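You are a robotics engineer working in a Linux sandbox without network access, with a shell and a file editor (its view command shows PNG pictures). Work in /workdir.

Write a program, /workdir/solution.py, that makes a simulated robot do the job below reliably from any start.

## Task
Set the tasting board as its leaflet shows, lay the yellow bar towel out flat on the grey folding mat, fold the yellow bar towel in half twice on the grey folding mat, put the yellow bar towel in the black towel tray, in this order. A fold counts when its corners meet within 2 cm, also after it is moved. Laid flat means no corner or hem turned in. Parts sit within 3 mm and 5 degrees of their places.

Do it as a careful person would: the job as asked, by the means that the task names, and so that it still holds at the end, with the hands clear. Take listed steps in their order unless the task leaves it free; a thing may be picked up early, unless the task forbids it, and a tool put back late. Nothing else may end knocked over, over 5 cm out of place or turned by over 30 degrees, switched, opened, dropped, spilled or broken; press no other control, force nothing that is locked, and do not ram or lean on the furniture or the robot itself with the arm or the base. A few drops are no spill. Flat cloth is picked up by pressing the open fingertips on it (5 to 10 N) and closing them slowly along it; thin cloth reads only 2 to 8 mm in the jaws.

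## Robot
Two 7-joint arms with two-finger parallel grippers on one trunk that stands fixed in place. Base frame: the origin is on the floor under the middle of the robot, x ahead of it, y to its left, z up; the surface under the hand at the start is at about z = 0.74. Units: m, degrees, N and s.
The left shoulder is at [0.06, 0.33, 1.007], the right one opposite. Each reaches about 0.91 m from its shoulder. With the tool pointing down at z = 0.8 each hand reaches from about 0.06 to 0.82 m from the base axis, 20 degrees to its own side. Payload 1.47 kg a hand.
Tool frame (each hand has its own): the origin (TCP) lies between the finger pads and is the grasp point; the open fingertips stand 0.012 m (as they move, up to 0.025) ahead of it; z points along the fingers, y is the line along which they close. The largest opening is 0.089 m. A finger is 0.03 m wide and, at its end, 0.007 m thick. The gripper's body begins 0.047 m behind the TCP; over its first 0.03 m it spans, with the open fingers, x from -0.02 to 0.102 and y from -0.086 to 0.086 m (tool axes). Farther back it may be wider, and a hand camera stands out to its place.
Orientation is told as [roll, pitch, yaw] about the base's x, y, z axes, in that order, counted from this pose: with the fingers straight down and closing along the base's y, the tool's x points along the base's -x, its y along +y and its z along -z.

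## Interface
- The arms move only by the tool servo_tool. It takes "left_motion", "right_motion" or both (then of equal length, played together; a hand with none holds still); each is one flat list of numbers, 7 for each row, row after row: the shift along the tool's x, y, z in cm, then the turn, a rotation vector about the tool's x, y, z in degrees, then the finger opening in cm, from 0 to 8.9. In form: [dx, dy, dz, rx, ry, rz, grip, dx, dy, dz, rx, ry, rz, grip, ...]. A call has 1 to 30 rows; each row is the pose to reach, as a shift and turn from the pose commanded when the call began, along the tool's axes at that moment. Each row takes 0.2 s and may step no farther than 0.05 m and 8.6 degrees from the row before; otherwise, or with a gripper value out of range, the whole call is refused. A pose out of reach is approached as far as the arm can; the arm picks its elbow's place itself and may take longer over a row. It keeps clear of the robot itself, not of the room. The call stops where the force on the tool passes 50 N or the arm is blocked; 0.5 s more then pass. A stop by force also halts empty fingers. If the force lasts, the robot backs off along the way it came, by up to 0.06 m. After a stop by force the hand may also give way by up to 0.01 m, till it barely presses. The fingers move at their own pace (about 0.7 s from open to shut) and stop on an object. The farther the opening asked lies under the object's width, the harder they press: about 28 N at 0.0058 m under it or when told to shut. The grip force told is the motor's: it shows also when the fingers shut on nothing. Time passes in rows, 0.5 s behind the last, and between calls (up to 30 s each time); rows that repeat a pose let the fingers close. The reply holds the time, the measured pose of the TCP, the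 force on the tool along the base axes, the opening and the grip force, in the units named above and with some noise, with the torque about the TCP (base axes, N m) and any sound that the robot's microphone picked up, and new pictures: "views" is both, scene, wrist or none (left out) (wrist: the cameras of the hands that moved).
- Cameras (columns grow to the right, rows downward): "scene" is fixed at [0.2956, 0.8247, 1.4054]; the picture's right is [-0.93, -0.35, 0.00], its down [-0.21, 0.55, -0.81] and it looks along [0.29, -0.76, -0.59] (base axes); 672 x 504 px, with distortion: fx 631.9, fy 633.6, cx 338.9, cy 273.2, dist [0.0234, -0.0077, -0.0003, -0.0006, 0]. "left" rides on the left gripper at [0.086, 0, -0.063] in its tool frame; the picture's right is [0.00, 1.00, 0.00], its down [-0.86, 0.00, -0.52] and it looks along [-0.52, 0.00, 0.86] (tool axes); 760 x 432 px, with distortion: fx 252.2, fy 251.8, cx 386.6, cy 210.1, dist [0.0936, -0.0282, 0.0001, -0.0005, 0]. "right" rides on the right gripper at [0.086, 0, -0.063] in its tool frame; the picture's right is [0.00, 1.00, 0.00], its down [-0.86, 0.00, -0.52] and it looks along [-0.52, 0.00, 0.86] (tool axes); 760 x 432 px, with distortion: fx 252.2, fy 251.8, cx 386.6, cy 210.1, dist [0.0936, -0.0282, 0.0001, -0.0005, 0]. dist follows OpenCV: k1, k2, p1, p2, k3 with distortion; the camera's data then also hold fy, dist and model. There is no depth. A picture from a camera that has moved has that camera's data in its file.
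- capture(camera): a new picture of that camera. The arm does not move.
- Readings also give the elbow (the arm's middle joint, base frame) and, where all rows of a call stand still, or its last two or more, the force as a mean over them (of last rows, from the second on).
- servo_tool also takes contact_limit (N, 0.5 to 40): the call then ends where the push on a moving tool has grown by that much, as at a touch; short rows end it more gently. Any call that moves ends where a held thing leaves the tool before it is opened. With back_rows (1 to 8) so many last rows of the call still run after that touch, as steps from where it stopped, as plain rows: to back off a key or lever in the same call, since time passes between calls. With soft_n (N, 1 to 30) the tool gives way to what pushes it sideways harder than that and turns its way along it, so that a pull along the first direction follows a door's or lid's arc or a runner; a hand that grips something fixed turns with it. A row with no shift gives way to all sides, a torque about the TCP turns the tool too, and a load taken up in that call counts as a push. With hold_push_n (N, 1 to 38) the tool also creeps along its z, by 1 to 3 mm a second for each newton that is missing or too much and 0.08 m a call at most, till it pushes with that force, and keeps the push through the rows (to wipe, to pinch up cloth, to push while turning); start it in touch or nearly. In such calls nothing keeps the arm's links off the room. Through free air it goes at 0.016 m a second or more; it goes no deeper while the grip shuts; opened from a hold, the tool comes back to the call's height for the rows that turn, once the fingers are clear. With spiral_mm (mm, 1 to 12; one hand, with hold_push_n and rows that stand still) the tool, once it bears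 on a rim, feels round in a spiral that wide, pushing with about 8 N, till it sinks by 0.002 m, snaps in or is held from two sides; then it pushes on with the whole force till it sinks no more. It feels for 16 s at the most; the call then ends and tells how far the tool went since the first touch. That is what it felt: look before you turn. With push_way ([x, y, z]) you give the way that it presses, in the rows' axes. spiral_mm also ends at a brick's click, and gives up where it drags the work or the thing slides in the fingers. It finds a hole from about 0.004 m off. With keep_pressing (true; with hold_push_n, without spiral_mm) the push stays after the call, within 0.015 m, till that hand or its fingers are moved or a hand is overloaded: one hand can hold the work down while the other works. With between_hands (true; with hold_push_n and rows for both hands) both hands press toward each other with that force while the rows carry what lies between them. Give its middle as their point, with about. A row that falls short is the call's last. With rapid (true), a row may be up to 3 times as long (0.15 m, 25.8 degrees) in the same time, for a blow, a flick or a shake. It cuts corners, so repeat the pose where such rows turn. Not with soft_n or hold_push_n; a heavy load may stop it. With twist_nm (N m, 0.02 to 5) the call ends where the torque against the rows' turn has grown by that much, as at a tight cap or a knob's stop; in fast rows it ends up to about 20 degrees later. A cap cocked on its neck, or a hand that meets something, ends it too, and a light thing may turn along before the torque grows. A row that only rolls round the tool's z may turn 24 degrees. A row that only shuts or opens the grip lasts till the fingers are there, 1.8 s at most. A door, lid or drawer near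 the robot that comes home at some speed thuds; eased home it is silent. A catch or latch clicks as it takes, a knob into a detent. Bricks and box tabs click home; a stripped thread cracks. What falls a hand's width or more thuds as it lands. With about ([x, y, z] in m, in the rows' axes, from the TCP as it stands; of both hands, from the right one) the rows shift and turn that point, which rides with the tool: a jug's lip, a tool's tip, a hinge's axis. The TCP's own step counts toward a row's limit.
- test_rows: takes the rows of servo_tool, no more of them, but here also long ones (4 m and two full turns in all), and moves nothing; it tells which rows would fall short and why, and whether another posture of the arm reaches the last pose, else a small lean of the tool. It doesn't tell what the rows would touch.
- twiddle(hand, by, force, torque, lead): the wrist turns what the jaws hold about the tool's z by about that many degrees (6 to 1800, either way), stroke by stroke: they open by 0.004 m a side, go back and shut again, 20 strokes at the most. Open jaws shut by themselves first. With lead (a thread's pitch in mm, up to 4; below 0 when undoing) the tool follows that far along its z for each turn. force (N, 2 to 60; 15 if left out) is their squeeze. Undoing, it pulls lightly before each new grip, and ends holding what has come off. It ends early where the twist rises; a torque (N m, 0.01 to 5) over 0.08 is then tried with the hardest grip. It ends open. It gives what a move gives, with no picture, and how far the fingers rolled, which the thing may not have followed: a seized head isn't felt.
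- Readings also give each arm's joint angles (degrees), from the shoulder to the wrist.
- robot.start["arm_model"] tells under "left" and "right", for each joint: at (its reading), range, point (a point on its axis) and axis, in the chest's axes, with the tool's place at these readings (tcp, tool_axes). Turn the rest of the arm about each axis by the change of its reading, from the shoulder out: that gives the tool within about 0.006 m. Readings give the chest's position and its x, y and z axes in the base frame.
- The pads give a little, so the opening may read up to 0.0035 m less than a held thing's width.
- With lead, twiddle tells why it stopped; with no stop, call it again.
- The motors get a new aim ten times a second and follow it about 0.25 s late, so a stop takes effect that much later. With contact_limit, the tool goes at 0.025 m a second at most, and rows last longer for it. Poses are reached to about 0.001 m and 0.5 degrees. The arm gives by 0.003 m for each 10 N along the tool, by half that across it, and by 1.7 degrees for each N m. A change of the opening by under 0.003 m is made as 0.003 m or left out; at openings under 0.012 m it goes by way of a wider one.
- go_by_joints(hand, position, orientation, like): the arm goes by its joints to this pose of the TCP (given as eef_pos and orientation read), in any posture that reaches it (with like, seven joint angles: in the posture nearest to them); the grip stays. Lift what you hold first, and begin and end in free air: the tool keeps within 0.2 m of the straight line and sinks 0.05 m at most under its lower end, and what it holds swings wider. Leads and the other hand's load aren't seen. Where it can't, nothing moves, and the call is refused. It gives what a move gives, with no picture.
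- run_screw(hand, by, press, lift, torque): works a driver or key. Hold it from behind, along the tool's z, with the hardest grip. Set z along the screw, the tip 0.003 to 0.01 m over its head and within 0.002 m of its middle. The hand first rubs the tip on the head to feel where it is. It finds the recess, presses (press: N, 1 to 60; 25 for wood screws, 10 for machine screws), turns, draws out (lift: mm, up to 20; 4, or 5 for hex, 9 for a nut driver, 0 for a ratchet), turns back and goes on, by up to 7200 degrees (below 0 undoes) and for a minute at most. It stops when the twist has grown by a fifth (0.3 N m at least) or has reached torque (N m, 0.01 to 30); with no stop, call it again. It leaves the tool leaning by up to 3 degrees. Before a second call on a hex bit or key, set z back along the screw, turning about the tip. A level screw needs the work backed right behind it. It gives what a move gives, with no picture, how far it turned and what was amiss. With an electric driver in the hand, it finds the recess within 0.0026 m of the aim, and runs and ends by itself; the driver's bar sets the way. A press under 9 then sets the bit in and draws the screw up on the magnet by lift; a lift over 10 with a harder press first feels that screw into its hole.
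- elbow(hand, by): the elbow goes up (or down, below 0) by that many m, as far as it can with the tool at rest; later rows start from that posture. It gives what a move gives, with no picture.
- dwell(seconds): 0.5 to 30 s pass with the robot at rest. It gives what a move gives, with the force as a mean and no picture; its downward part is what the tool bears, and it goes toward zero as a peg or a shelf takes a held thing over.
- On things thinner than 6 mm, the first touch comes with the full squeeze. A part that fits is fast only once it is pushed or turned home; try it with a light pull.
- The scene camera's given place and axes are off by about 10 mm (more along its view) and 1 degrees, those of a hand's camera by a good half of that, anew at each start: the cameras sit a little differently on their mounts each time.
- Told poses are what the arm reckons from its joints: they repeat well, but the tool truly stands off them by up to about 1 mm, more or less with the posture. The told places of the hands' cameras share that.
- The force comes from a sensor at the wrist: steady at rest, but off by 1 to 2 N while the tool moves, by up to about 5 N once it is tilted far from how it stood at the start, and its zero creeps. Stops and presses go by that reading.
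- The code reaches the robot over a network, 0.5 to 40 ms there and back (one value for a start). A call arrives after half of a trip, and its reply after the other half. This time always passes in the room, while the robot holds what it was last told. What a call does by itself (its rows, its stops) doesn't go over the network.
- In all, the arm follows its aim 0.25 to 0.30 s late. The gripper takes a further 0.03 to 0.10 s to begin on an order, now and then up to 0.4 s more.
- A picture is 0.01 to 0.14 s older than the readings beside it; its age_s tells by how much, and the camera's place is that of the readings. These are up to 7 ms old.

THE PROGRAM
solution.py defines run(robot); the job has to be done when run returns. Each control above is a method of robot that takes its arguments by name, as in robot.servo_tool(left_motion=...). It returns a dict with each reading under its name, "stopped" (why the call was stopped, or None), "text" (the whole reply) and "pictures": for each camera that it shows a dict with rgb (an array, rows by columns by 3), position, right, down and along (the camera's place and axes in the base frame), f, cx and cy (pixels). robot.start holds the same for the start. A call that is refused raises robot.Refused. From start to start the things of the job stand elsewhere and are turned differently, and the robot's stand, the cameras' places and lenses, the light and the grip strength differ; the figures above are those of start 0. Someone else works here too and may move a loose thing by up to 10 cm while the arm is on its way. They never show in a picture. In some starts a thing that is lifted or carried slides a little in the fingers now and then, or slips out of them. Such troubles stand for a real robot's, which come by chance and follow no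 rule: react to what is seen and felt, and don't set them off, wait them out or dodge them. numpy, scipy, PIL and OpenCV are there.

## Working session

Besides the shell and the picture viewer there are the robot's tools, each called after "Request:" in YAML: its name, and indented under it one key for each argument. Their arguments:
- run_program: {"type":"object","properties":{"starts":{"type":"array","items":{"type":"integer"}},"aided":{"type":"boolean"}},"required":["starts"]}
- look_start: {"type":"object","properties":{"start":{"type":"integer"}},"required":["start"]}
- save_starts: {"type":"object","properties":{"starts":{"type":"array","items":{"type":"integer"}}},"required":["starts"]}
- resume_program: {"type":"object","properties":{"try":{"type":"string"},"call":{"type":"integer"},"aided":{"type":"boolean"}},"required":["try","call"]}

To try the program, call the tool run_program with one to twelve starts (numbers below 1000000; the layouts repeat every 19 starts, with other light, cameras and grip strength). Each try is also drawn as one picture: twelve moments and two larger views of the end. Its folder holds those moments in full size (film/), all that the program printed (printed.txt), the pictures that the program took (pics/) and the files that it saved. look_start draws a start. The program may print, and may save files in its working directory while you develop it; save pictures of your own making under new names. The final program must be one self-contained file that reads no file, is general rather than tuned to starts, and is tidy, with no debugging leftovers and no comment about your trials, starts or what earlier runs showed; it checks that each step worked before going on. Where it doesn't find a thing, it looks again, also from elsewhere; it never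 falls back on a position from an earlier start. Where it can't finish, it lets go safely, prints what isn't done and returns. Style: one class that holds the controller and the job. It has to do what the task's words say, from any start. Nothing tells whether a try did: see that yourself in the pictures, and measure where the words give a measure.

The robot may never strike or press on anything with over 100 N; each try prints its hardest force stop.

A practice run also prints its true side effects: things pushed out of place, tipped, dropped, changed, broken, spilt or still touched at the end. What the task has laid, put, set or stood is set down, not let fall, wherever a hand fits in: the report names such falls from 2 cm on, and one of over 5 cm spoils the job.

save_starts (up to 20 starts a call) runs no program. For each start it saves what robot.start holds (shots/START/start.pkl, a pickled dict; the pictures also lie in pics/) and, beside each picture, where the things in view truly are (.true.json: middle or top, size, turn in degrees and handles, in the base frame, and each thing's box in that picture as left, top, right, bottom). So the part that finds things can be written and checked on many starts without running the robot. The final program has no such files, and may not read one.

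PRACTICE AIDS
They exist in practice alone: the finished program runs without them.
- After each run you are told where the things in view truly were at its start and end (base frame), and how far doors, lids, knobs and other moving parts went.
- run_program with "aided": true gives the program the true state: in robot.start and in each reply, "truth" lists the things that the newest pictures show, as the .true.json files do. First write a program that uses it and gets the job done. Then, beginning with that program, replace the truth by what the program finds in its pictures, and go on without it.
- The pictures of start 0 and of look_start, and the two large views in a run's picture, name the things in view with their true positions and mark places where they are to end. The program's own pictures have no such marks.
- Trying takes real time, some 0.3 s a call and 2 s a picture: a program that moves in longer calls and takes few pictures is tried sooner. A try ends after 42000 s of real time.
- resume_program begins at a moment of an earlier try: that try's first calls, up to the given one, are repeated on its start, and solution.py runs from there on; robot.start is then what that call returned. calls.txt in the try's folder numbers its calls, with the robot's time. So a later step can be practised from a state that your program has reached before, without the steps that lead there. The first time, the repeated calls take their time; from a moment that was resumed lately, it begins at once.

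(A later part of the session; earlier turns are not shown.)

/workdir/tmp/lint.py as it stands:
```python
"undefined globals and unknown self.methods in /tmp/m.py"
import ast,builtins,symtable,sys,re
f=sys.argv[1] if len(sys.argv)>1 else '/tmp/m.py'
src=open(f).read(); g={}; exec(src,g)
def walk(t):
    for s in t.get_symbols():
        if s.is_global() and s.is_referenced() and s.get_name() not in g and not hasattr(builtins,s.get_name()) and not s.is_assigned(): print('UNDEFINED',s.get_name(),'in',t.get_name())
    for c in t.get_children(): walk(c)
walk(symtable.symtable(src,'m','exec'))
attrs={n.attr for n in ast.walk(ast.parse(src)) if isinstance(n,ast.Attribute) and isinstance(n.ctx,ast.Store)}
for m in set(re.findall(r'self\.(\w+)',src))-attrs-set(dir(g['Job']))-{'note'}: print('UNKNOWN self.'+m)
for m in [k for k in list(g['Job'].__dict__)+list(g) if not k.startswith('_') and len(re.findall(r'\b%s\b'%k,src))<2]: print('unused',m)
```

```bash
cd /workdir && cat src/50_cloth.py src/60_towel.py
```

```text
    # ------------------------------------------------------------------ seeing the towel

    def chart(self, view, height=0.003):
        """The towel as a view shows it, seen from above: maps of cloth, stripe and what is shown, and its outline."""
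        def blur(image, size):
            return cv2.GaussianBlur(image.astype(np.float32), (0, 0), size / CELL)

        things = self.others() + [({'solids': [block(0.13, 0.055, 0, 0.024)]}, self.board)]
        shown = self.level(view, view['free'] & ~self.shadow(view, things, 0), TOWEL_AREA, height, CELL) > 0.99
        red, green, blue = cv2.split(self.level(view, view['image'], TOWEL_AREA, height, CELL))
        tint = blur((1.8 * green - 0.8 * red - blue) / (red + green + 20), 0.001) * (red > 0.9 * green) * shown
        yellow = ramp(tint / np.maximum(ndimage.maximum_filter(blur(tint, 0.003), 21), 0.11), 0.25, 0.75)
        glare = (np.minimum(red, green) > 250) & (yellow > 0.3)
        core = ndimage.binary_opening((yellow > 0.9) | glare, iterations=2)
        near = blur(core, 0.008)
        light = np.minimum(*(colour * near / (blur(colour * core, 0.008) + 1e-3) for colour in (red, green)))
        stripe = ramp(light, 0.8, 0.96) * (1 - yellow) * (near > 0.03) * shown
        labels, count = ndimage.label(ndimage.binary_closing(yellow + stripe > 0.5, iterations=2))
        inside = ndimage.binary_erosion(labels, iterations=3) & (stripe > 0.8)
        sizes = np.minimum(*(ndimage.sum(part, labels, range(1, count + 1)) * CELL ** 2 for part in (core, 6 * inside)))
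        if not count or sizes.max() < 0.002:
            return None
        cloth = ndimage.binary_fill_holes(labels == sizes.argmax() + 1)
        rim, clear = cloth & ~ndimage.binary_erosion(cloth), ndimage.binary_erosion(shown, iterations=2)
        return {'cloth': cloth, 'stripe': np.float32(stripe * cloth), 'area': cloth.sum() * CELL ** 2,
                'rim': self.places(rim), 'free rim': self.places(rim & clear), 'middle': self.places(cloth).mean(0),
                'whole': clear[rim].mean() > 0.97}

    @staticmethod
    def places(mask):
        return np.argwhere(mask) * CELL + np.array(TOWEL_AREA)[:, 0]

    def read(self, chart, layer, points):
        return self.sample(chart[layer], ((points - np.array(TOWEL_AREA)[:, 0]) / CELL)[..., ::-1])

    def corners(self, chart):
        """The towel's own corners that lie open, told from folds by how the stripes end; the surest first.

        Each has its tip, the headings of its long and short hem, and a score.
        """
        def mean(layer, start, end, offsets):
            return np.max([self.read(chart, layer, ends[:, None] + np.linspace((start, v), (end, v), 7) @ axes).mean(1)
                           for v in offsets], 0)

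        stripe = cv2.GaussianBlur(chart['stripe'], (0, 0), 1.5)
        slope = (cv2.Sobel(stripe, -1, 0, 1) + 1j * cv2.Sobel(stripe, -1, 1, 0)) ** 2
        grain = np.degrees(np.angle(-ndimage.gaussian_filter(slope, 4)))[stripe > 0.7] / 2
        longs = np.tile(np.r_[grain, grain + 180], 2)
        shorts = longs + np.repeat((90, -90), len(longs) // 2)
        axes = np.stack([unit(longs).T, unit(shorts).T], 1)
        ends = np.tile(self.places(stripe > 0.7), (4, 1)) - 0.022 * axes[:, 0]
        if not len(ends):
            return []
        scores = np.prod([ramp(mean(layer, *lines), wrong, right) for layer, wrong, right, *lines in CORNER], 0)
        beyond = mean('cloth', -0.016, -0.008, [0, 0.02]), mean('cloth', 0.005, 0.05, [-0.032])
        scores *= 1 - 0.7 * abs(beyond[0] - beyond[1])
        corners = []
        while scores.max() > 0.2:
            i = scores.argmax()
            near = norm(ends - ends[i], axis=1) < 0.03
            tip = ends[near & (scores > 0.8 * scores[i]) & ((axes * axes[i]).sum((1, 2)) > 1.8)].mean(0) - 0.0145 * axes[i, 1]
            on_top = min(beyond[0][i], beyond[1][i]) > 0.5
            corners.append({'tip': tip if on_top else self.tip(chart, tip, (longs[i] + shorts[i]) / 2, 0.025),
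                            'long': longs[i], 'short': shorts[i], 'score': scores[i], 'on top': on_top})
            scores[near] = 0
        return corners

    @staticmethod
    def tip(chart, near, inward, radius):
        """The point of the outline near a place that stands out farthest against a heading."""
        rim = chart['rim'][norm(chart['rim'] - near, axis=1) < radius]
        if not len(rim):
            return near
        depth = rim @ unit(inward)
        return rim[depth < depth.min() + 0.002].mean(0) - 0.002 * unit(inward)

    @staticmethod
    def edge(chart, near, inward, rim='free rim'):
        """Where the outline crosses a heading within 3 cm of a place."""
        depth, aside = ((chart[rim] - near) @ unit(way) for way in (inward, inward + 90))
        depth = depth[(abs(depth) < 0.03) & (abs(aside) < 0.015)]
        if len(depth) < 4:
            raise Mishap('the towel is not where it was')
        return near + (np.median(depth) - CELL / 2) * unit(inward)

    def end(self, chart, corner, inset):
        """The point of the short edge at a corner that lies that far from the long hem."""
        along = 0.03 * unit(corner['long'])
        hem = self.edge(chart, corner['tip'] + along, corner['short'])
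        return self.edge(chart, hem - along + inset * unit(corner['short']), corner['long'], 'rim')

    def peak(self, chart, inward):
        """The outline's foremost point against a heading, as a corner, with how much blunter than square it is."""
        tip = self.tip(chart, chart['middle'], inward, 1)
        blunt = np.ptp(chart['rim'][(chart['rim'] - tip) @ unit(inward) < 0.01] @ unit(inward + 90)) / 2 - 0.01
        return {'tip': tip, 'long': inward + 45, 'short': inward - 45, 'blunt': blunt,
                'score': ramp(blunt, 0.06, 0), 'on top': False}

    def quad(self, chart):
        """The four corners of the outline: near left, far left, far right, near right."""
        turn = wrap(cv2.minAreaRect(chart['rim'].astype(np.float32))[2], 90)
        corners = [self.peak(chart, turn + inward) for inward in (-45, -135, 135, 45)]
        for i, corner in enumerate(corners):
            sides = sorted((corners[k]['tip'] - corner['tip'] for k in (i - 1, i - 3)), key=norm)
            corner.update(short=heading(sides[0]), long=heading(sides[1]), score=max(corner['score'], 0.6))
        return corners

    def likely_corners(self, chart):
        """The corners that show as such, and the points of the outline, which may be corners that are rolled up."""
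        if min(abs(self.misfit(chart, *sides)).max() for sides in ((BREADTH, LENGTH), (LENGTH, BREADTH))) < 0.05:
            return self.quad(chart)
        corners = [{**corner, 'score': corner['score'] ** (4 if corner['on top'] else 0.6)} for corner in self.corners(chart)]
        corners = [corner for corner in corners if corner['score'] > 0.66]
        for peak in sorted((self.peak(chart, inward) for inward in range(0, 360, 10)), key=lambda peak: peak['blunt']):
            if all(norm(peak['tip'] - corner['tip']) > 0.05 for corner in corners):
                known = any(norm(peak['tip'] - tip) < 0.045 for tip in self.laid_corners)
                peak['score'] *= 0.9 if known else 0.4
                corners += [peak, {**peak, 'long': peak['short'], 'short': peak['long']}]
        return corners

    def misfit(self, chart, breadth, length):
        """How far the outline's sides and area are from those of a rectangle that lies across the robot's front."""
        tips = np.array([corner['tip'] for corner in self.quad(chart)])
        sides = norm(tips - np.roll(tips, -1, 0), axis=1)
        bulge = (chart['area'] - cv2.contourArea(tips.astype(np.float32))) / length
        return np.r_[sides - (breadth, length, breadth, length), bulge]

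    def see_close(self, hand, height=0.003):
        """Chart what the hand's camera shows of the towel."""
        chart = self.chart(self.look(hand), height)
        if chart is None:
            raise Mishap('the towel is not where it was')
        return chart

    def look_down(self, hand, xy, height=1.1):
        """A view from above of a place, with the other hand out of the way."""
        offset = xy - (0.1, 0) - SHOULDER[hand]
        over = aim(SHOULDER[hand] + offset * min(1, 0.68 / norm(offset)), height, 180 * SIDE[hand], (25, 0))
        self.travel({**REST, hand: over}, grip=OPEN)
        return self.look(hand)

    def see_towel(self, near, height=0.003):
        """Chart the whole towel. It is looked for near a place first, then all over the table."""
        for place in (near, *(self.mat[:2, 3] + shift for shift in ((0.2, 0), (0, 0), (0.15, -0.25), (0.15, 0.3)))):
            for _ in range(3):
                chart = self.chart(self.look_down(RIGHT if place[1] < 0.1 else LEFT, place), height)
                if chart is None:
                    break
                if chart['whole'] or norm(chart['middle'] - place) < 0.03:
                    return chart
                place = chart['middle']
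        raise RuntimeError('cannot find the towel')

    def see_tray(self, views):
        pose = self.find_flat(views, TRAY, 0.3)
        self.tray = self.tray if pose is None else pose
        return pose is not None

    def calibrate_right(self):
        """Fit the right hand's camera to the board and the mat, as the left one has found them."""
        views = []
        for *shift, yaw, lean in ((0.1, 0.06, -90, 0), (0.08, -0.05, -180, 20), (0.12, 0.14, -180, 25), (0.1, -0.08, -270, 0)):
            self.travel({**REST, RIGHT: aim(self.mat[:2, 3] + shift, 1.07, yaw, (lean, 0))}, grip=OPEN)
            views.append(self.look(RIGHT))
        lines = [carry(pose, line) for shape, pose in ((BOARD, self.board), (MAT, self.mat)) for line in shape['lines']]
        self.calibrate(views, {'solids': [], 'step': 0.006, 'lines': lines}, np.eye(4), np.zeros(6))

    # ------------------------------------------------------------------ handling cloth

    def holds(self, hand):
        return self.grip[hand] == 0 and self.width(hand) > 0.0008

    def clear_way(self, hand):
        self.travel({other: REST[other] for other in HANDS if other != hand})

    def hover(self, spots, width, clear=0.93):
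        """Bring hands over their (place, yaw), at a height for a close look."""
        if not self.travel({hand: aim(xy, 0.86, yaw) for hand, (xy, yaw) in spots.items()}, clear, width):
            raise Mishap('a hand does not reach the towel')

    def touch_down(self, spots, width):
        """Set the fingertips of each hand on the cloth at its (place, yaw)."""
        def fingers(hand, up):
            return aim(spots[hand][0], TABLE + tip_length(width) + up, spots[hand][1])

        self.move({hand: [fingers(hand, 0.06), fingers(hand, 0.025)] for hand in spots}, grip=width)
        for hand in spots:
            if norm(self.pose(hand)[:2] - spots[hand][0]) > 0.005 or not self.feel(hand, fingers(hand, -0.01), 2):
                raise Mishap('a hand does not reach the towel')

    def work_fingers(self, outward, widths, **options):
        """Take the fingers through some openings. Toward a hand's heading, only the finger on that side moves."""
        self.play({hand: [(self.shifted(hand, (0, 0) if way is None else (width - widths[0]) / 2 * unit(way)), width)
                          for width in widths] for hand, way in outward.items()}, **options)

    def gather(self, spots, span, force, outward=None):
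        """Press the open fingertips on the cloth and close them slowly along it."""
        self.touch_down(spots, span)
        self.work_fingers(dict.fromkeys(spots, outward), (span, *np.linspace(span, 0.013, int(span / 0.007)), 0, 0, 0),
                          hold_push_n=force)
        self.move({hand: [self.shifted(hand, up=0.008)] for hand in spots}, rest=1)
        self.note('gather', [round(self.width(hand) * 1000, 1) for hand in spots])
        return min(map(self.width, spots))

    def pinch(self, hand, edge, inward, yaw, depth, force):
        """Pin the cloth with one fingertip, that deep inside an edge, and sweep the edge up to it with the other."""
        span = depth + 0.01
        return self.gather({hand: (edge + (depth - span / 2) * unit(inward), yaw)}, span, force, inward + 180)

    def release(self, outward, span=0.05):
        """Open toward each hand's heading, so that the pinched cloth springs flat, and rise."""
        self.work_fingers(outward, (0, *np.linspace(0.013, span, 4), span, span))
        self.move({hand: [self.shifted(hand, up=0.08)] for hand in outward}, pace=0.02)

    def sweep(self, ways, **options):
        """Move hands that hold the towel. If one loses it they go on; False once neither has it."""
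        for _ in range(3):
            if self.move(ways, **options) or not any(map(self.holds, ways)):
                break
            lead = next(iter(ways))
            last = np.argmin([norm(pose[:3] - self.told[lead][:3]) for pose in ways[lead]])
            ways = {hand: way[min(last + 1, len(way) - 1):] for hand, way in ways.items()}
        return any(map(self.holds, ways))

    def let_go(self):
        """Set down whatever the hands hold, and draw them back."""
        for hand in HANDS:
            if self.holds(hand) or (self.held and hand == LEFT):
                self.go(hand, aim(self.told[hand], max(min(self.told[hand][2], 0.87), 0.78), self.told[hand][3]), pace=0.02)
                self.feel(hand, aim(self.told[hand], 0.76, self.told[hand][3]), 2)
                self.go(hand, grip=0.06, rest=4)
        self.held = None
        self.travel(REST)

    # ------------------------------------------------------------------ laying the towel out

    def board_end(self):
        """How far to the right the board reaches."""
        return carry(self.board, rectangle(0.1275, 0.0525, 0))[:, 1].min()

    def towel_place(self):
        """The middle of the open towel's place on the mat, clear of the board."""
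        x, y = self.mat[:2, 3]
        return vec(x, np.clip(self.board_end() - 0.235, y - 0.038, y))

    def make_room(self):
        """Nudge the board to the left, by less than 5 cm, if it covers the towel's place on the mat."""
        shift = min(self.mat[1, 3] + 0.225 - self.board_end(), 0.044)
        if shift < 0.03:
            return
        way = 90 + wrap(heading(self.board[:2, 0]) - 90, 180)
        end = self.board[:2, 3] - 0.1275 * unit(way)

        def fingers(past, z):
            return aim(end + (past - 0.02) * unit(way), z, way, 20 * unit(way))

        self.travel({**REST, LEFT: fingers(-0.03, 0.88)}, grip=0.06)
        if self.fit_board([self.look(LEFT)], slide=4):
            end = self.board[:2, 3] - 0.1275 * unit(way)
            self.go(LEFT, fingers(-0.015, TABLE + 0.0285), pace=0.02)
            self.feel(LEFT, fingers(shift, TABLE + 0.0285), 15)
            self.go(LEFT, fingers(-0.015, 0.79), fingers(-0.015, 0.9))
        self.set_board()

    def has_room(self, hand, xy, spare=0.0):
        """Whether the hand can pinch at this place, clear of the tray and the board."""
        gaps = [(abs(carry(np.linalg.inv(pose), (*xy, TABLE))[:2]) - half).max()
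                for pose, half in ((self.tray, (0.12, 0.155)), (self.board, (0.14, 0.08)))]
        return min(gaps) > 0 and 0.17 < norm(xy - SHOULDER[hand]) < REACH + spare and xy[0] > self.mat[0, 3] - 0.19

    def pair_plan(self, pair):
        """How to lift the towel by two corners, and what that is worth.

        The plan names the hem between them, the hand that goes first, how far it draws the other corner
        into reach, the hand that still falls short if any, and each hand's first and last yaw.
        """
        line = pair[LEFT]['tip'] - pair[RIGHT]['tip']
        swing = wrap(90 - heading(line))
        arms = [np.linspace(SHOULDER[hand], pair[hand]['tip'], 20) for hand in HANDS]
        worth = pair[LEFT]['score'] * pair[RIGHT]['score'] * (1 - abs(swing) / 900) * (abs(swing) < 125)
        worth *= ramp(norm(arms[0][:, None] - arms[1], axis=2).min(), 0.08, 0.14)
        for hem, length, gain in (('long', LENGTH, 3), ('short', BREADTH, 1.2)):
            if all(corner['score'] > 0.4 and abs(wrap(corner[hem] - heading(-SIDE[hand] * line))) < 20
                   for hand, corner in pair.items()):
                worth *= gain if abs(norm(line) - length) < 0.06 else 0.5
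        worth *= 0.5 if norm(line) > LENGTH + 0.03 else 1
        hem = 'long' if norm(line) > 0.3 else 'short'
        first, second = sorted(HANDS, key=lambda hand: pair[hand]['tip'][0])
        draws = np.outer(np.arange(0, 0.09 if norm(line) > 0.25 else 0.01, 0.01), SIDE[first] * unit(heading(line)))
        far = norm(pair[second]['tip'] + draws - SHOULDER[second], axis=1)
        draw = draws[np.maximum(far, REACH - 0.004).argmin()]
        short = first if norm(pair[first]['tip'] - SHOULDER[first]) > REACH else second if far.min() > REACH else None
        yaws = {}
        for hand, corner in pair.items():
            easy = easy_yaw(hand, corner['tip'])
            bend = 90 * np.sign(wrap(corner[hem] - diagonal(corner)))
            turn = swing + wrap(-135 * SIDE[hand] - diagonal(corner) - bend - swing)
            last = min(vec(225, 45)[:1 + (hem == 'long')] * SIDE[hand], key=lambda last: abs(last - turn - easy))
            yaws[hand] = last - turn, last
            worth *= (abs(last - turn - easy) < 160) * (0.93 if bend * SIDE[hand] > 0 else 1)
        return {'worth': worth * (0.8 if short else 1), 'pair': pair, 'hem': hem, 'order': (first, second),
                'draw': draw, 'short': short, 'yaws': yaws}

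    def take_corner(self, hand, corner, yaw, slack=0.03):
        """Pinch a corner, after a close look that finds it within some slack of its place."""
        inward = diagonal(corner)
        for depth in (0.036, 0.042):
            self.hover({hand: (corner['tip'] + 0.012 * unit(inward), yaw)}, depth + 0.01, clear=0.93 * (depth < 0.04))
            chart = self.see_close(hand)
            tips = [self.tip(chart, corner['tip'], inward, slack + 0.02)]
            if corner['on top']:
                tips = [seen['tip'] for seen in self.corners(chart) if abs(wrap(seen['long'] - corner['long'])) < 30]
            tips = [tip for tip in tips if norm(tip - corner['tip']) < slack]
            self.note('corner', hand, corner['tip'], tips)
            if not tips:
                break
            if self.pinch(hand, tips[0], inward, yaw, depth, 5) > 0.0016:
                return
            self.release({hand: inward + 180})
        raise Mishap('a corner of the towel is missed')

    def take_pair(self, plan):
        """Pinch a corner with each hand. The first one makes way for the second, or draws it into reach."""
        pair, (first, second) = plan['pair'], plan['order']
        line = pair[first]['tip'] - pair[second]['tip']
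        away = unit(heading(line))
        self.clear_way(first)
        self.take_corner(first, pair[first], plan['yaws'][first][0])
        taken = self.shifted(first)
        if norm(line) < 0.25:
            self.go(first, aim(taken[:2] + 0.02 * away, 0.78, taken[3], -30 * away))
        else:
            self.go(first, self.shifted(first, plan['draw'], 0.015), pace=0.015)
        try:
            self.take_corner(second, {**pair[second], 'tip': pair[second]['tip'] + plan['draw']},
                             plan['yaws'][second][0], 0.03 + 0.7 * norm(plan['draw']))
        except Mishap:
            self.travel({second: REST[second]})
            self.go(first, taken, pace=0.015)
            self.release({first: diagonal(pair[first]) + 180})
            raise

    def tauten(self, hang, gap):
        """Draw the hands apart till the hem between them pulls. Returns the gap at which it is just slack."""
        def pull():
            return (self.reading['right_force'][1] - self.reading['left_force'][1]) / 2

        slack = pull()
        while gap < LENGTH + 0.03 and all(map(self.holds, HANDS)) and pull() - slack < 0.7:
            gap += 0.006
            self.move({hand: [hang(hand, gap)] for hand in HANDS}, rest=2)
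        self.note('taut', gap, pull() - slack)
        return gap - 0.002 - 0.002 * np.clip(pull() - slack, 0, 4)

    def spread(self, yaws, hem):
        """Lift the towel by what the hands hold till it hangs free, and draw it down flat toward the robot."""
        def station(hand, gap, share):
            """A hand's pose on the slope, from 1 at its top to 0 at its end."""
            x, y = self.towel_place()
            if hem == 'long':
                drop, lean, end = 0.255, 28, (x - 0.11, y)
            else:
                drop, lean, end = 0.38, 60, (max(0.28, x - 0.15), min(y + 0.05, -0.13))
            back, up, lean = (np.interp(share, (0, 0.1, 0.8, 0.95, 1), values) for values in (
                (0, 0.03, drop - 0.025, drop + 0.06, drop + 0.06), (0.008, 0.025, drop - 0.035, drop + 0.01, drop + 0.03),
                (0, 0, 0.9 * lean, lean, lean)))
            inward = 12 * (hem == 'short') * min(1, 5 * up)
            return aim(vec(*end) + (back, SIDE[hand] * gap / 2), 0.766 + up, yaws[hand], (lean, -SIDE[hand] * inward))

        def lift(hand, share, rise):
            start, end = self.told[hand], station(hand, gap, 1)
            pose = start + (end - start) * (share, share, rise, share, rise, share)
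            if len(yaws) == 2:
                line = self.told[LEFT][:2] - self.told[RIGHT][:2]
                turned = unit(heading(line) + share * wrap(90 - heading(line))) * (norm(line) + share * (gap - norm(line)))
                pose[:2] += SIDE[hand] / 2 * (turned - (1 - share) * line - share * vec(0, gap))
            return pose

        gap = 0.2 if hem == 'short' else min(norm(self.told[LEFT][:2] - self.told[RIGHT][:2]), 0.35)
        course = (0, 0.2), (0.15, 0.65), (0.4, 0.85), (0.7, 0.95), (1, 1)
        if not self.sweep({hand: [lift(hand, *knot) for knot in course] for hand in yaws}, pace=0.03, rest=4):
            return
        if all(map(self.holds, HANDS)):
            gap = self.tauten(lambda hand, gap: station(hand, gap, 1), gap)
            hem = 'long' if gap > 0.32 else 'short'
        if self.sweep({hand: [station(hand, gap, share) for share in (1, 0.95, 0.8, 0.1, 0)] for hand in yaws}, pace=0.03):
            self.release({hand: 135 * SIDE[hand] for hand in yaws if self.holds(hand)})

    def inside(self, chart, hand):
        """The places well inside the outline that a hand can work at; any in its reach if none is clear of things."""
        depth = ndimage.distance_transform_edt(chart['cloth']) * CELL
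        places = self.places(depth > min(0.035, 0.7 * depth.max()))[::10]
        places = places[norm(places - SHOULDER[hand], axis=1) < REACH]
        roomy = [self.has_room(hand, place) for place in places]
        return places[roomy] if any(roomy) else places

    def shove(self, chart, hand, tip):
        """Press the open fingertips on the towel, and slide it as it lies till a corner is in the hand's reach."""
        way = heading(SHOULDER[hand] - tip)
        shift = (norm(SHOULDER[hand] - tip) - REACH + 0.015) * unit(way)
        xy = min(self.inside(chart, hand), key=lambda place: norm(place - tip - 0.06 * unit(way)), default=None)
        if xy is None:
            return self.fetch(chart)
        spot = {hand: (xy, easy_yaw(hand, xy) + wrap(way - easy_yaw(hand, xy), 180))}
        self.clear_way(hand)
        self.hover(spot, 0.06)
        self.touch_down(spot, 0.06)
        self.play(self.steps({hand: [self.told[hand], self.shifted(hand, shift)]}, pace=0.008), hold_push_n=6)
        self.go(hand, self.shifted(hand, up=0.08), pace=0.02)
        self.laid_corners = [corner + shift for corner in self.laid_corners]

    def fetch(self, chart):
        """Pick the towel up anywhere with one hand, and draw it out on the mat."""
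        hand = LEFT if chart['middle'][1] > 0 else RIGHT
        places = self.inside(chart, hand)
        if not len(places):
            raise RuntimeError('the towel is out of reach')
        spot = {hand: (places[self.dice.integers(len(places))], 225 * SIDE[hand])}
        self.clear_way(hand)
        self.hover(spot, 0.05)
        self.gather(spot, 0.05, 6)
        self.spread({hand: 225 * SIDE[hand]}, 'short')

    def stroke(self, corner, under):
        """Smooth a curled corner outward with shut fingers. One that curls under is first rolled inward."""
        def fingers(depth, up):
            return aim(corner['tip'] + depth * unit(inward), TABLE + tip_length(0) + up, yaw)

        inward = diagonal(corner)
        hand = LEFT if corner['tip'][1] > self.mat[1, 3] else RIGHT
        yaw = easy_yaw(hand, corner['tip']) + wrap(inward + 90 - easy_yaw(hand, corner['tip']), 180)
        self.travel({**REST, hand: fingers(0.004 if under else 0.045, 0.06)}, grip=0)
        if under:
            self.go(hand, fingers(0.004, 0.02), pace=0.02)
            self.feel(hand, fingers(0.025, -0.008), 2)
            up = self.told[hand][2] - fingers(0, 0)[2]
            self.play(self.steps({hand: [fingers(0.035, up), fingers(0.012 - corner['blunt'], up)]}, pace=0.005), hold_push_n=3)
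        else:
            self.go(hand, fingers(0.045, 0.006), pace=0.02)
            self.go(hand, fingers(0.002, 0.006), pace=0.006)
            self.feel(hand, fingers(0.002, -0.01), 5)
        self.go(hand, self.shifted(hand, up=0.06), pace=0.02)

    def lies_open(self, chart, slack):
        """Whether the whole towel lies along the mat and on it."""
        tips = np.array([(*corner['tip'], TABLE) for corner in self.quad(chart)])
        beyond = abs(carry(np.linalg.inv(self.mat), tips)[:, :2]) - (0.17, 0.245)
        return abs(self.misfit(chart, BREADTH, LENGTH)).max() < slack and beyond.max() < 0.012

    def open_further(self, chart, chance):
        """Take one step toward the open towel; chance is how much the choice of corners is left to the dice."""
        corners = self.likely_corners(chart)
        self.note('corners', [(c['tip'], round(float(c['score']), 2)) for c in corners[:6]])
        pairs = [dict(zip(HANDS, two)) for two in itertools.permutations(corners, 2)]
        plans = [self.pair_plan(pair) for pair in pairs
                 if all(self.has_room(hand, corner['tip'], 0.07) for hand, corner in pair.items())]
        plan = max(plans, key=lambda plan: plan['worth'] * (1 - chance * self.dice.random()), default={'worth': 0})
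        if plan['worth'] < 0.05:
            self.note('fetch')
            return self.fetch(chart)
        self.note('pair', {k: v for k, v in plan.items() if k != 'pair'}, [c['tip'] for c in plan['pair'].values()])
        if plan['short']:
            return self.shove(chart, plan['short'], plan['pair'][plan['short']]['tip'])
        self.take_pair(plan)
        self.spread({hand: plan['yaws'][hand][1] for hand in HANDS}, plan['hem'])
        self.laid_corners = [self.told[hand][:2] for hand in HANDS if plan['pair'][hand]['score'] > 0.6]

    def lay_out(self):
        """Lay the towel out flat on the mat and return its chart."""
        strokes = 0
        for turn in itertools.count():
            chart = self.see_towel(self.towel_place() + (0.12, 0.03))
            curled = {i: corner for i, corner in enumerate(self.quad(chart)) if corner['blunt'] > (0.006 if strokes else 0.0035)}
            self.note('flat?', 'blunt', vec(*[c['blunt'] for c in self.quad(chart)]) * 1000, 'misfit', self.misfit(chart, BREADTH, LENGTH) * 1000)
            if self.lies_open(chart, 0.018) and not curled:
                return chart
            if turn == 8:
                raise RuntimeError('the towel does not lie flat')
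            try:
                if self.lies_open(chart, 0.035) and curled and strokes < 2:
                    strokes += 1
                    for i, corner in curled.items():
                        self.stroke(corner, (i == 0) == (strokes == 1))
                else:
                    strokes = 0
                    self.open_further(chart, 0.8 * ramp(turn, 3, 8))
            except Mishap as error:
                self.note('mishap', error)
                self.let_go()
```

```bash
cd /workdir && cat dev/x.py && cat tmp/x.sh tmp/mk.sh && cat solution.py
```

```text
# helpers for aided experiments
KNOWN={}
def T(tag='',cam='scene'):
    out=j.robot.r.capture(camera=cam); j.robot.save('capture',{'camera':cam},out)
    for t in out['truth']: KNOWN[t['name']]=t
    t=KNOWN['yellow bar towel']; c=np.array(t['own_corners'])
    d=[norm(c[a]-c[b]) for a,b in ((0,1),(3,2),(0,3),(1,2),(0,2),(1,3))]
    log('#%d %s'%(j.robot.n-1,tag),str(np.round(c*1000).astype(int).tolist()).replace(' ',''),'top',int(t['top_z']*1000),'open',t['lies_open'],'d',*[int(x*1000) for x in d],'w %.1f %.1f'%(j.width(LEFT)*1000,j.width(RIGHT)*1000))
    return c
import glob,os
def pick(first,options):
    "the option for this run, by the number of run folders"
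    n=max(int(os.path.basename(d)[:3]) for d in glob.glob('/workdir/runs/[0-9]*'))
    if not os.path.basename(os.getcwd()).startswith('%03d'%n): n+=1
    P=options[(n-first)%len(options)]; log('P',n,P); return P
import pickle
def restore(run,idx):
    "take over what the job knew at a capture of an earlier try"
    j.__dict__.update(pickle.load(open('/workdir/runs/%s/rec/state_%04d.pkl'%(run,idx),'rb')))
START=int(os.getcwd().split('start')[-1]) if 'start' in os.getcwd() else 0
def quick():
    "to the flat towel, without setting the board"
    j.travel({RIGHT: REST[RIGHT]}); j.survey([]); Job.set_board=lambda s:s.survey([]); j.prepare()
    return j.lay_out()

def D(tag):
    "corner offsets from their mean"
    out=j.robot.r.capture(camera='scene'); j.robot.save('capture',{'camera':'scene'},out)
    for t in out['truth']: KNOWN[t['name']]=t
    c=np.array(KNOWN['yellow bar towel']['own_corners']); m=c.mean(0); m[2]=c[:,2].min()
    log('#%d %s'%(j.robot.n-1,tag),np.round(m*1000).astype(int),str(np.round((c-m)*1000).astype(int).tolist()).replace(' ',''),'max',int(norm(c[:,None]-c,axis=2).max()*1000),'w %.1f %.1f'%(j.width(LEFT)*1000,j.width(RIGHT)*1000))
def try_pinch(hand,corner,depth=.022,lean=30,thick=0,rise=0,force=6,h=.004,gap=.012):
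    span,(cos,sin)=depth+gap,unit(lean); easy=easy_yaw(hand,corner['tip']); yaw=easy+wrap(corner['long']+180-easy)
    def fingers(width,up):
        roll=np.degrees(np.arcsin(thick/(max(width,.013)+.007)))-rise*ramp(width,depth+.001,depth-.009)
        pin=beside(corner,0.03-0.015*cos,depth,0.015*sin+thick+up)
        pose=tipped(pin,yaw,roll*unit(corner['short'])-lean*unit(corner['long']),width); way=matrix(pose)[:3,1]
        return pose-(*way*np.sign(way[:2]@unit(corner['short']))*width/2,0,0,0)
    j.travel({hand:fingers(span,.08)},clear=.8,grip=span)
    old=corner['tip']
    corner={**corner,'tip':j.edge(j.see_close(hand,h),beside(corner,.03,0,0)[:2],corner['short'])-.03*unit(corner['long'])}
    j.go(hand,fingers(span,.025)); j.feel(hand,fingers(span,-.02),2); up=j.told[hand][2]-fingers(span,0)[2]
    widths=span,span,*np.linspace(span,.013,int((span-.013)/.0031)+1),.013,0,0,0
    j.play({hand:[(fingers(w,up),w) for w in widths]},hold_push_n=force)
    j.go(hand,j.shifted(hand,.004*unit(corner['short']),up=.02),rest=1); w=j.width(hand); j.look(hand)
    log('#%d pinch'%(j.robot.n-1),'edge %.0f'%(corner['tip'][0]*1000),'d',depth,'rise',rise,'up %.1f'%(up*1000),'W %.1f'%(w*1000))
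    j.go(hand,j.shifted(hand,-.02*unit(corner['short']),up=-.015),pace=.01)
    j.work_fingers({hand:corner['short']+180},(0,.013,.025,.04,.04)); j.go(hand,j.shifted(hand,up=.05),pace=.02)
    return corner
def true_lowest(s,views,plies):
    out=s.robot.r.capture(camera='scene'); s.robot.save('capture',{'camera':'scene'},out)
    c=np.array([t for t in out['truth'] if 'own_corners' in t and 'towel' in t['name']][0]['own_corners'])
    k=np.argsort(norm(c[:,:2]-s.told[views[0]['camera']][:2],axis=1))[:plies]
    return c[k].mean(0)
def crease_of(chart):
    q=j.quad(chart); a,b=q[2]['tip'],q[3]['tip']; along=heading(b-a)
    return {'tip':(a+b)/2,'long':along,'short':along-90}
def nip(hand,fold,depth,lean=30,thick=.006,force=6,gap=.012,h=.012,at=.005):
    span,(cos,sin)=depth+gap,unit(lean)
    def fingers(width,up):
        yaw=easy_yaw(hand,fold['tip'])+wrap(fold['long']-easy_yaw(hand,fold['tip']))
        roll=np.degrees(np.arcsin(thick/(max(width,.013)+.007)))
        pin=beside(fold,at*(lean>0)-0.015*cos*(lean>0),depth,0.015*sin+thick+up)
        pose=tipped(pin,yaw,roll*unit(fold['short'])-lean*unit(fold['long']),width); way=matrix(pose)[:3,1]
        return pose-(*way*np.sign(way[:2]@unit(fold['short']))*width/2,0,0,0)
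    if not j.travel({**REST,hand:fingers(span,.08)},grip=span): log('no reach')
    close=j.see_close(hand,h); old=fold['tip']
    fold={**fold,'tip':j.edge(close,fold['tip'],fold['short'])}
    j.go(hand,fingers(span,.03)); j.feel(hand,fingers(span,-.02),2); up=j.told[hand][2]-fingers(span,0)[2]
    j.look(hand)
    widths=span,span,*np.linspace(span,.013,int(span/.006)),0,0,0
    j.play({hand:[(fingers(w,up),w) for w in widths]},hold_push_n=force)
    j.go(hand,j.shifted(hand,up=.008),rest=1)
    log('nip d',depth,'lean',lean,'edge',(fold['tip']*1000).round(),'moved %.0f'%((fold['tip']-old)@unit(fold['short'])*1000),'up %.1f'%(up*1000),'W %.1f'%(j.width(hand)*1000))
    return fold
def held(hand,fold,back,up,lean=30,swing=0):
    "fingertips that far back from the crease's place toward the hems"
    yaw=easy_yaw(hand,fold['tip'])+wrap(fold['long']-easy_yaw(hand,fold['tip']))
    return tipped(beside(fold,-.008*(lean>0),back,up+.015*unit(lean)[1]),yaw,swing*unit(fold['short'])-lean*unit(fold['long']))
def hang(hand,fold,lean=30,top=.25):
    j.sweep({hand:[held(hand,fold,*k,lean) for k in ((.04,.05),(.11,.16),(.16,.22),(.17,top))]},pace=.015,rest=3)
    D('hang')
def draw_down(hand,fold,floor=0,lean=30,swing=0,end=.012,start=.27):
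    slope=(start,.235),(.21,.205),(.16,.172),(.1,.118),(.05,.06),(.03,.025),(.018,end)
    j.sweep({hand:[held(hand,fold,b,floor+u,lean,swing*ramp(u,.15,.03)) for b,u in slope]},pace=.015,rest=2)
    D('down')
    down=j.told[hand].copy(); way=matrix(down)[:3,1]; way*=-np.sign(way[:2]@unit(fold['short']))
    j.play({hand:[(down+(*way*w/2,0,0,0),w) for w in (0,.013,.022,.03,.03,.03)]})
    j.go(hand,j.shifted(hand,up=.08),pace=.015)
    D('laid')

def crease_at(chart,ahead):
    "the crease's middle; ahead is roughly the heading from hems to crease"
    (cx,cy),size,turn=cv2.minAreaRect(chart['rim'].astype(np.float32))
    turn+=90*(size[1]>size[0]); way=ahead+wrap(turn-ahead,180)
    return {'tip':vec(cx,cy)+max(size)/2*unit(way),'way':way}
def nip2(hand,fold,yaw,lean,depth=.024,thick=.006,force=6,gap=.012,h=.012):
    "lean: fingers lean that far toward the camera's side"
    span,(cos,sin)=depth+gap,unit(lean)
    side=unit(yaw+180)
    def fingers(width,up):
        back=-unit(fold['way'])
        roll=np.degrees(np.arcsin(thick/(max(width,.013)+.007)))
        pin=vec(*fold['tip']+depth*back,TABLE+.015*sin+thick+up)
        pose=tipped(pin,yaw,roll*back+lean*side,width); way=matrix(pose)[:3,1]
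        return pose-(*way*np.sign(way[:2]@back)*width/2,0,0,0)
    if not j.travel({**REST,hand:fingers(span,.08)},grip=span): log('no reach')
    close=j.see_close(hand,h); old=fold['tip']
    fold={**fold,'tip':j.edge(close,fold['tip'],fold['way']+180)}
    j.go(hand,fingers(span,.03)); j.feel(hand,fingers(span,-.02),2); up=j.told[hand][2]-fingers(span,0)[2]
    widths=span,span,*np.linspace(span,.013,int(span/.006)),0,0,0
    j.play({hand:[(fingers(w,up),w) for w in widths]},hold_push_n=force)
    j.go(hand,j.shifted(hand,up=.006),rest=1)
    log('nip d',depth,'lean',lean,'edge',(fold['tip']*1000).round(),round(fold['way']),'moved %.0f'%((fold['tip']-old)@unit(fold['way'])*1000),'up %.1f'%(up*1000),'W %.1f'%(j.width(hand)*1000))
    return fold['way']
def tow(hand,way,knots,pace=.012,trail=.135):
    "knots: x, y, rise of the fingertips"
    start=j.told[hand].copy(); tool=matrix(start); tip=tool[:3,3]+tool[:3,2]*tip_length(0)
    knots=np.array([(*tip[:2],0),*knots]); marks=np.r_[0,np.cumsum(norm(np.diff(knots[:,:2],axis=0),axis=1))]
    pts=np.stack([np.interp(np.arange(0,marks[-1]+.005,.005),marks,k) for k in knots.T],1)
    pts=ndimage.gaussian_filter1d(np.r_[2*pts[0]-pts[20:0:-1],pts,2*pts[-1]-pts[-2:-22:-1]],4,axis=0)[20:-20]
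    tail=tip[:2]-trail*unit(way); turn=0; poses=[]
    for x,y,up in pts[1:]:
        turn+=wrap(heading((x,y)-tail)-way-turn); tail=(x,y)-trail*unit(way+turn)
        poses.append(tipped(vec(x,y,tip[2]+up),start[3]+turn,norm(start[4:])*unit(heading(start[4:])+turn)))
    j.sweep({hand:poses},pace=pace,rest=2)
    return way+turn
def unnip(hand,way):
    down=j.told[hand].copy(); y=matrix(down)[:3,1]; y*=np.sign(y[:2]@unit(way))
    j.play({hand:[(down+(*y*w/2,0,0,0),w) for w in (0,.013,.022,.03,.036,.036)]})
    j.go(hand,j.shifted(hand,up=.08),pace=.015)
def needed(hand,xy):
    "the lean that gives the reach for a place"
    out=vec(*xy[:2])-SHOULDER[hand]
    return unit(heading(out))*np.interp(norm(out),(.66,.705,.785,.83,.865),(0,4,20,32,44))
def pleat(hand,fold,depth=.02,span=.045,force=8,h=.012):
    yaw=easy_yaw(hand,fold['tip'])+wrap(fold['way']+180-easy_yaw(hand,fold['tip']))
    lean=norm(needed(hand,fold['tip']))*1.2
    def fingers(width,up):
        return tipped(vec(*fold['tip']-(depth-.015*unit(lean)[0]*ramp(lean,0,10))*unit(fold['way']),TABLE+.015*unit(lean)[1]+up),yaw,lean*unit(fold['way']),width)
    if not j.travel({**REST,hand:fingers(span,.08)},grip=span): log('no reach')
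    close=j.see_close(hand,h); old=fold['tip']
    fold={**fold,'tip':j.edge(close,fold['tip'],fold['way']+180)}
    j.go(hand,fingers(span,.04)); j.feel(hand,fingers(span,-.02),2); up=j.told[hand][2]-fingers(span,0)[2]
    widths=span,span,*np.linspace(span,.013,int(span/.006)),0,0,0
    j.play({hand:[(fingers(w,up),w) for w in widths]},hold_push_n=force)
    j.go(hand,j.shifted(hand,up=.006),rest=1)
    log('pleat d',depth,'lean',lean,'edge',(fold['tip']*1000).round(),round(fold['way']),'moved %.0f'%((fold['tip']-old)@unit(fold['way'])*1000),'up %.1f'%(up*1000),'W %.1f'%(j.width(hand)*1000))
    return fold['way']
def tow2(hand,way,knots,pace=.012,trail=.107,keep=0):
    "knots: x, y, height of the fingertips over the table"
    start=j.told[hand].copy(); tool=matrix(start); tip=tool[:3,3]+tool[:3,2]*tip_length(0)
    knots=np.array([(*tip[:2],tip[2]-TABLE),*knots]); marks=np.r_[0,np.cumsum(norm(np.diff(knots[:,:2],axis=0),axis=1))]
    pts=np.stack([np.interp(np.linspace(0,marks[-1],int(marks[-1]/.005)),marks,k) for k in knots.T],1)
    tail=tip[:2]-trail*unit(way); turn=0; poses=[]
    for i,(x,y,up) in enumerate(pts[1:]):
        turn+=wrap(heading((x,y)-tail)-way-turn); tail=(x,y)-trail*unit(way+turn)
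        lean=start[4:]+ramp(i,0,10)*(needed(hand,(x,y))-start[4:])
        poses.append(tipped(vec(x,y,TABLE+up),start[3]+turn,lean))
    j.sweep({hand:poses},pace=pace,rest=2)
    return way+turn
def E(tag,way):
    "corner offsets along and to the left of a heading"
    out=j.robot.r.capture(camera='scene'); j.robot.save('capture',{'camera':'scene'},out)
    for t in out['truth']: KNOWN[t['name']]=t
    c=np.array(KNOWN['yellow bar towel']['own_corners']); m=c.mean(0); r=(c-m)[:,:2]@np.c_[unit(way),unit(way+90)]
    tr=KNOWN.get('black towel tray',{}).get('centre',[0,0])
    log('#%d %s'%(j.robot.n-1,tag),np.round(m*1000).astype(int),'al',np.round(r[:,0]*1000).astype(int),'lat',np.round(r[:,1]*1000).astype(int),'max',int(norm(c[:,None]-c,axis=2).max()*1000),'w %.1f'%(j.width(LEFT)*1000),'F',j.reading['left_force'],'tray',tr[:2])
def scoop(hand,fold,yaw,roll,under,span=.035,lean=0,h=.012):
    back=-unit(fold['way']); side=unit(yaw+180)
    def fingers(width,depth,up):
        "the lower fingertip's outer edge that deep inside the crease"
        pose=tipped(vec(*fold['tip']+depth*back,TABLE+up+.015*unit(lean)[1]),yaw,roll*back+lean*side,width); way=matrix(pose)[:3,1]
        return pose+(*way*np.sign(way[:2]@back)*(width/2+.007),0,0,0)
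    if not j.travel({**REST,hand:fingers(span,-.02,.07)},grip=span): log('no reach')
    close=j.see_close(hand,h); old=fold['tip']
    fold={**fold,'tip':j.edge(close,fold['tip'],fold['way']+180)}
    j.go(hand,fingers(span,-.015,.012)); j.feel(hand,fingers(span,-.015,-.015),2); up=j.told[hand][2]-fingers(span,0,0)[2]
    j.go(hand,fingers(span,-.015,up+.001),fingers(span,under,up+.001),pace=.005,rest=1); j.look(hand)
    widths=*np.linspace(span,.013,6),0,0,0
    j.play({hand:[(fingers(w,under,up+.001),w) for w in widths]})
    j.go(hand,j.shifted(hand,up=.004),rest=1); j.look(hand)
    log('scoop',roll,under,'edge',(fold['tip']*1000).round(),'up %.1f'%(up*1000),'W %.1f'%(j.width(hand)*1000))
    return fold['way']
def tipof(hand):
    tool=matrix(j.told[hand]); return tool[:3,3]+tool[:3,2]*tip_length(0)
def at(hand,xy,way,ahead,up,roll,yaw):
    return tipped(vec(*xy+ahead*unit(way),TABLE+up),yaw,-roll*unit(way))
def hang2(hand,way,top=.26):
    xy=tipof(hand)[:2]; yaw=j.told[hand][3]
    j.sweep({hand:[at(hand,xy,way,*k,yaw) for k in ((-.01,.05,45),(-.07,.14,20),(-.14,.21,5),(-.16,top,0))]},pace=.015,rest=3)
    return xy
def land(hand,xy,way,yaw,floor=0,roll=40):
    slope=(-.25,.235,0),(-.19,.2,5),(-.14,.168,12),(-.08,.115,25),(-.03,.055,roll),(0,.018,roll)
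    j.sweep({hand:[at(hand,xy,way,a,floor+u,r,yaw) for a,u,r in slope]},pace=.015,rest=2)
def unscoop(hand,way):
    down=j.told[hand].copy(); y=matrix(down)[:3,1]; y*=-np.sign(y[:2]@unit(way))
    j.play({hand:[(down+(*y*w/2,0,0,0),w) for w in (0,.013,.022,.03,.03)]})
    j.go(hand,j.shifted(hand,.02*unit(way),.015),j.shifted(hand,.035*unit(way),.08),pace=.01)
# x.sh < trial text : makes solution.py
cd /workdir; { printf "import sys; sys.path.insert(0,'/workdir/dev')\nimport dbg  # %s\nTEXT=r'''\n" "$(cat src/*.py dev/x.py | md5sum | cut -c1-8)"; cat; printf "'''\ndef run(robot): dbg.trial(robot,TEXT)\n"; } > solution.py
# stub that runs src/ with recording; the checksum tells versions apart
cd /workdir; cat src/*.py > /tmp/m.py; python tmp/lint.py || exit 1
printf "import sys; sys.path.insert(0,'/workdir/dev')\nimport dbg  # %s\ndef run(robot): dbg.launch(robot)\n" "$(md5sum < /tmp/m.py | cut -c1-8)" > solution.py
import sys; sys.path.insert(0,'/workdir/dev')
import dbg  # b2459137
TEXT=r'''
restore('091_start386',163)
chart=j.see_towel(vec(FOLD_X+.07,j.mat[1,3]-.05),.01)
j.stow(chart); D('end')
'''
def run(robot): dbg.trial(robot,TEXT)
```

```bash
cd /workdir && cat runs/110*/log.txt | tail -60; cat dev/dbg.py
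```

```text
#2 look right [[497,-110,745],[496,-112,741],[490,-117,743],[494,-116,741]] top 767 open 0.27 d 4 4 7 8 10 4
#4 look right [[497,-110,745],[496,-112,741],[490,-117,743],[494,-116,741]] top 767 open 0.27 d 4 4 7 8 10 4
  t367 flank 4.277
  t377 scoop [ 443.918 -317.008] -85.962 0.762 4.8
  t388 towed 76.597 4.1
#15 look right [[613,-196,747],[616,-195,741],[623,-200,744],[619,-200,742]] top 762 open 0.26 d 6 4 8 9 11 5
  t398 in tray [-106.289 -493.501] [  59.372 -263.695]
#17 look left [[613,-196,747],[616,-195,741],[623,-200,744],[619,-200,742]] top 762 open 0.26 d 6 4 8 9 11 5
#19 look left [[613,-196,747],[616,-195,741],[623,-200,744],[619,-200,742]] top 762 open 0.26 d 6 4 8 9 11 5
  t405 flank 1.387
  t415 scoop [715.595 -20.728] 79.695 1.262 5.2
  t424 towed 89.339 4.8
#30 look left [[653,167,749],[655,168,745],[670,154,752],[668,152,751]] top 764 open 0.28 d 4 3 21 21 21 21
  t431 in tray [ -71.831 -111.431] [ 80.757 108.448]
#31 end [662 160 745] [[-9,7,4],[-7,8,0],[8,-6,7],[6,-8,6]] max 21 w 88.8 88.4
"Records every call so that a try can be replayed offline."
import pickle, numpy as np, os, glob, traceback, time
np.set_printoptions(precision=3,suppress=True,linewidth=220)
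def log(*a):
    with open('log.txt','a') as f: print(*[round(x,3) if isinstance(x,float) else x for x in a],file=f)
class Rec:
    def __init__(s,r):
        s.r=r; s.Refused=r.Refused; s.start=r.start; s.n=0; os.makedirs('rec',exist_ok=True); s.save('start',{},r.start)
    job=None
    def save(s,name,kw,out):
        pickle.dump((name,kw,dict(out)),open('rec/%04d_%s.pkl'%(s.n,name),'wb'))
        if s.job and name=='capture': pickle.dump({k:v for k,v in s.job.__dict__.items() if k not in('robot','reading')},open('rec/state_%04d.pkl'%s.n,'wb'))
        s.n+=1
    def __getattr__(s,name):
        def f(**kw):
            out=getattr(s.r,name)(**kw); s.save(name,kw,out)
            if name=='capture':
                t=[t for t in out.get('truth') or [] if 'towel' in t['name'] and 'own_corners' in t]
                if t:
                    c=np.array(t[0]['own_corners']); d=[np.linalg.norm(c[a]-c[b]) for a,b in ((0,1),(3,2),(0,3),(1,2),(0,2),(1,3))]
                    t=[str(np.round(c*1000).astype(int).tolist()).replace(' ',''),'top',int(t[0]['top_z']*1000),'open',t[0]['lies_open'],'d',*[int(x*1000) for x in d]]
                log('#%d look'%(s.n-1),kw['camera'],*t)
            elif name=='servo_tool':
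                ex=[l for l in out['text'].split('\n') if ':' not in l or len(l)>110]
                if ex and 'as much as was asked' not in ex[0] and 'contact_limit' not in kw: log('#%d !!'%(s.n-1),str(ex)[:300])
            elif name=='test_rows' and 'short' in out['text']: log('#%d test'%(s.n-1),out['text'].replace('\n',' ')[:400])
            return out
        return f
def launch(robot,step=None):
    src=''.join(open(f).read() for f in sorted(glob.glob('/workdir/src/*.py'))); open('main.py','w').write(src)
    g={}; exec(compile(src,'main.py','exec'),g); g['Job'].note=lambda s,*a:log('  t%.0f'%s.reading['time_s'],*a); g['print']=lambda *a:(log('PRINT',*a),print(*a))
    try:
        r=Rec(robot); j=r.job=g['Job'](r)
        if step: step(j,g)
        else: j.run()
    except Exception as e: log(traceback.format_exc()); print('EXC',repr(e)[:100])
def trial(robot,text):
    "Run the text with src and dev/x.py in its namespace; j is the job."
    def step(j,g):
        g.update(j=j,log=log); exec(compile(open('/workdir/dev/x.py').read(),'x.py','exec'),g); exec(compile(text,'trial','exec'),g)
    launch(robot,step)
```

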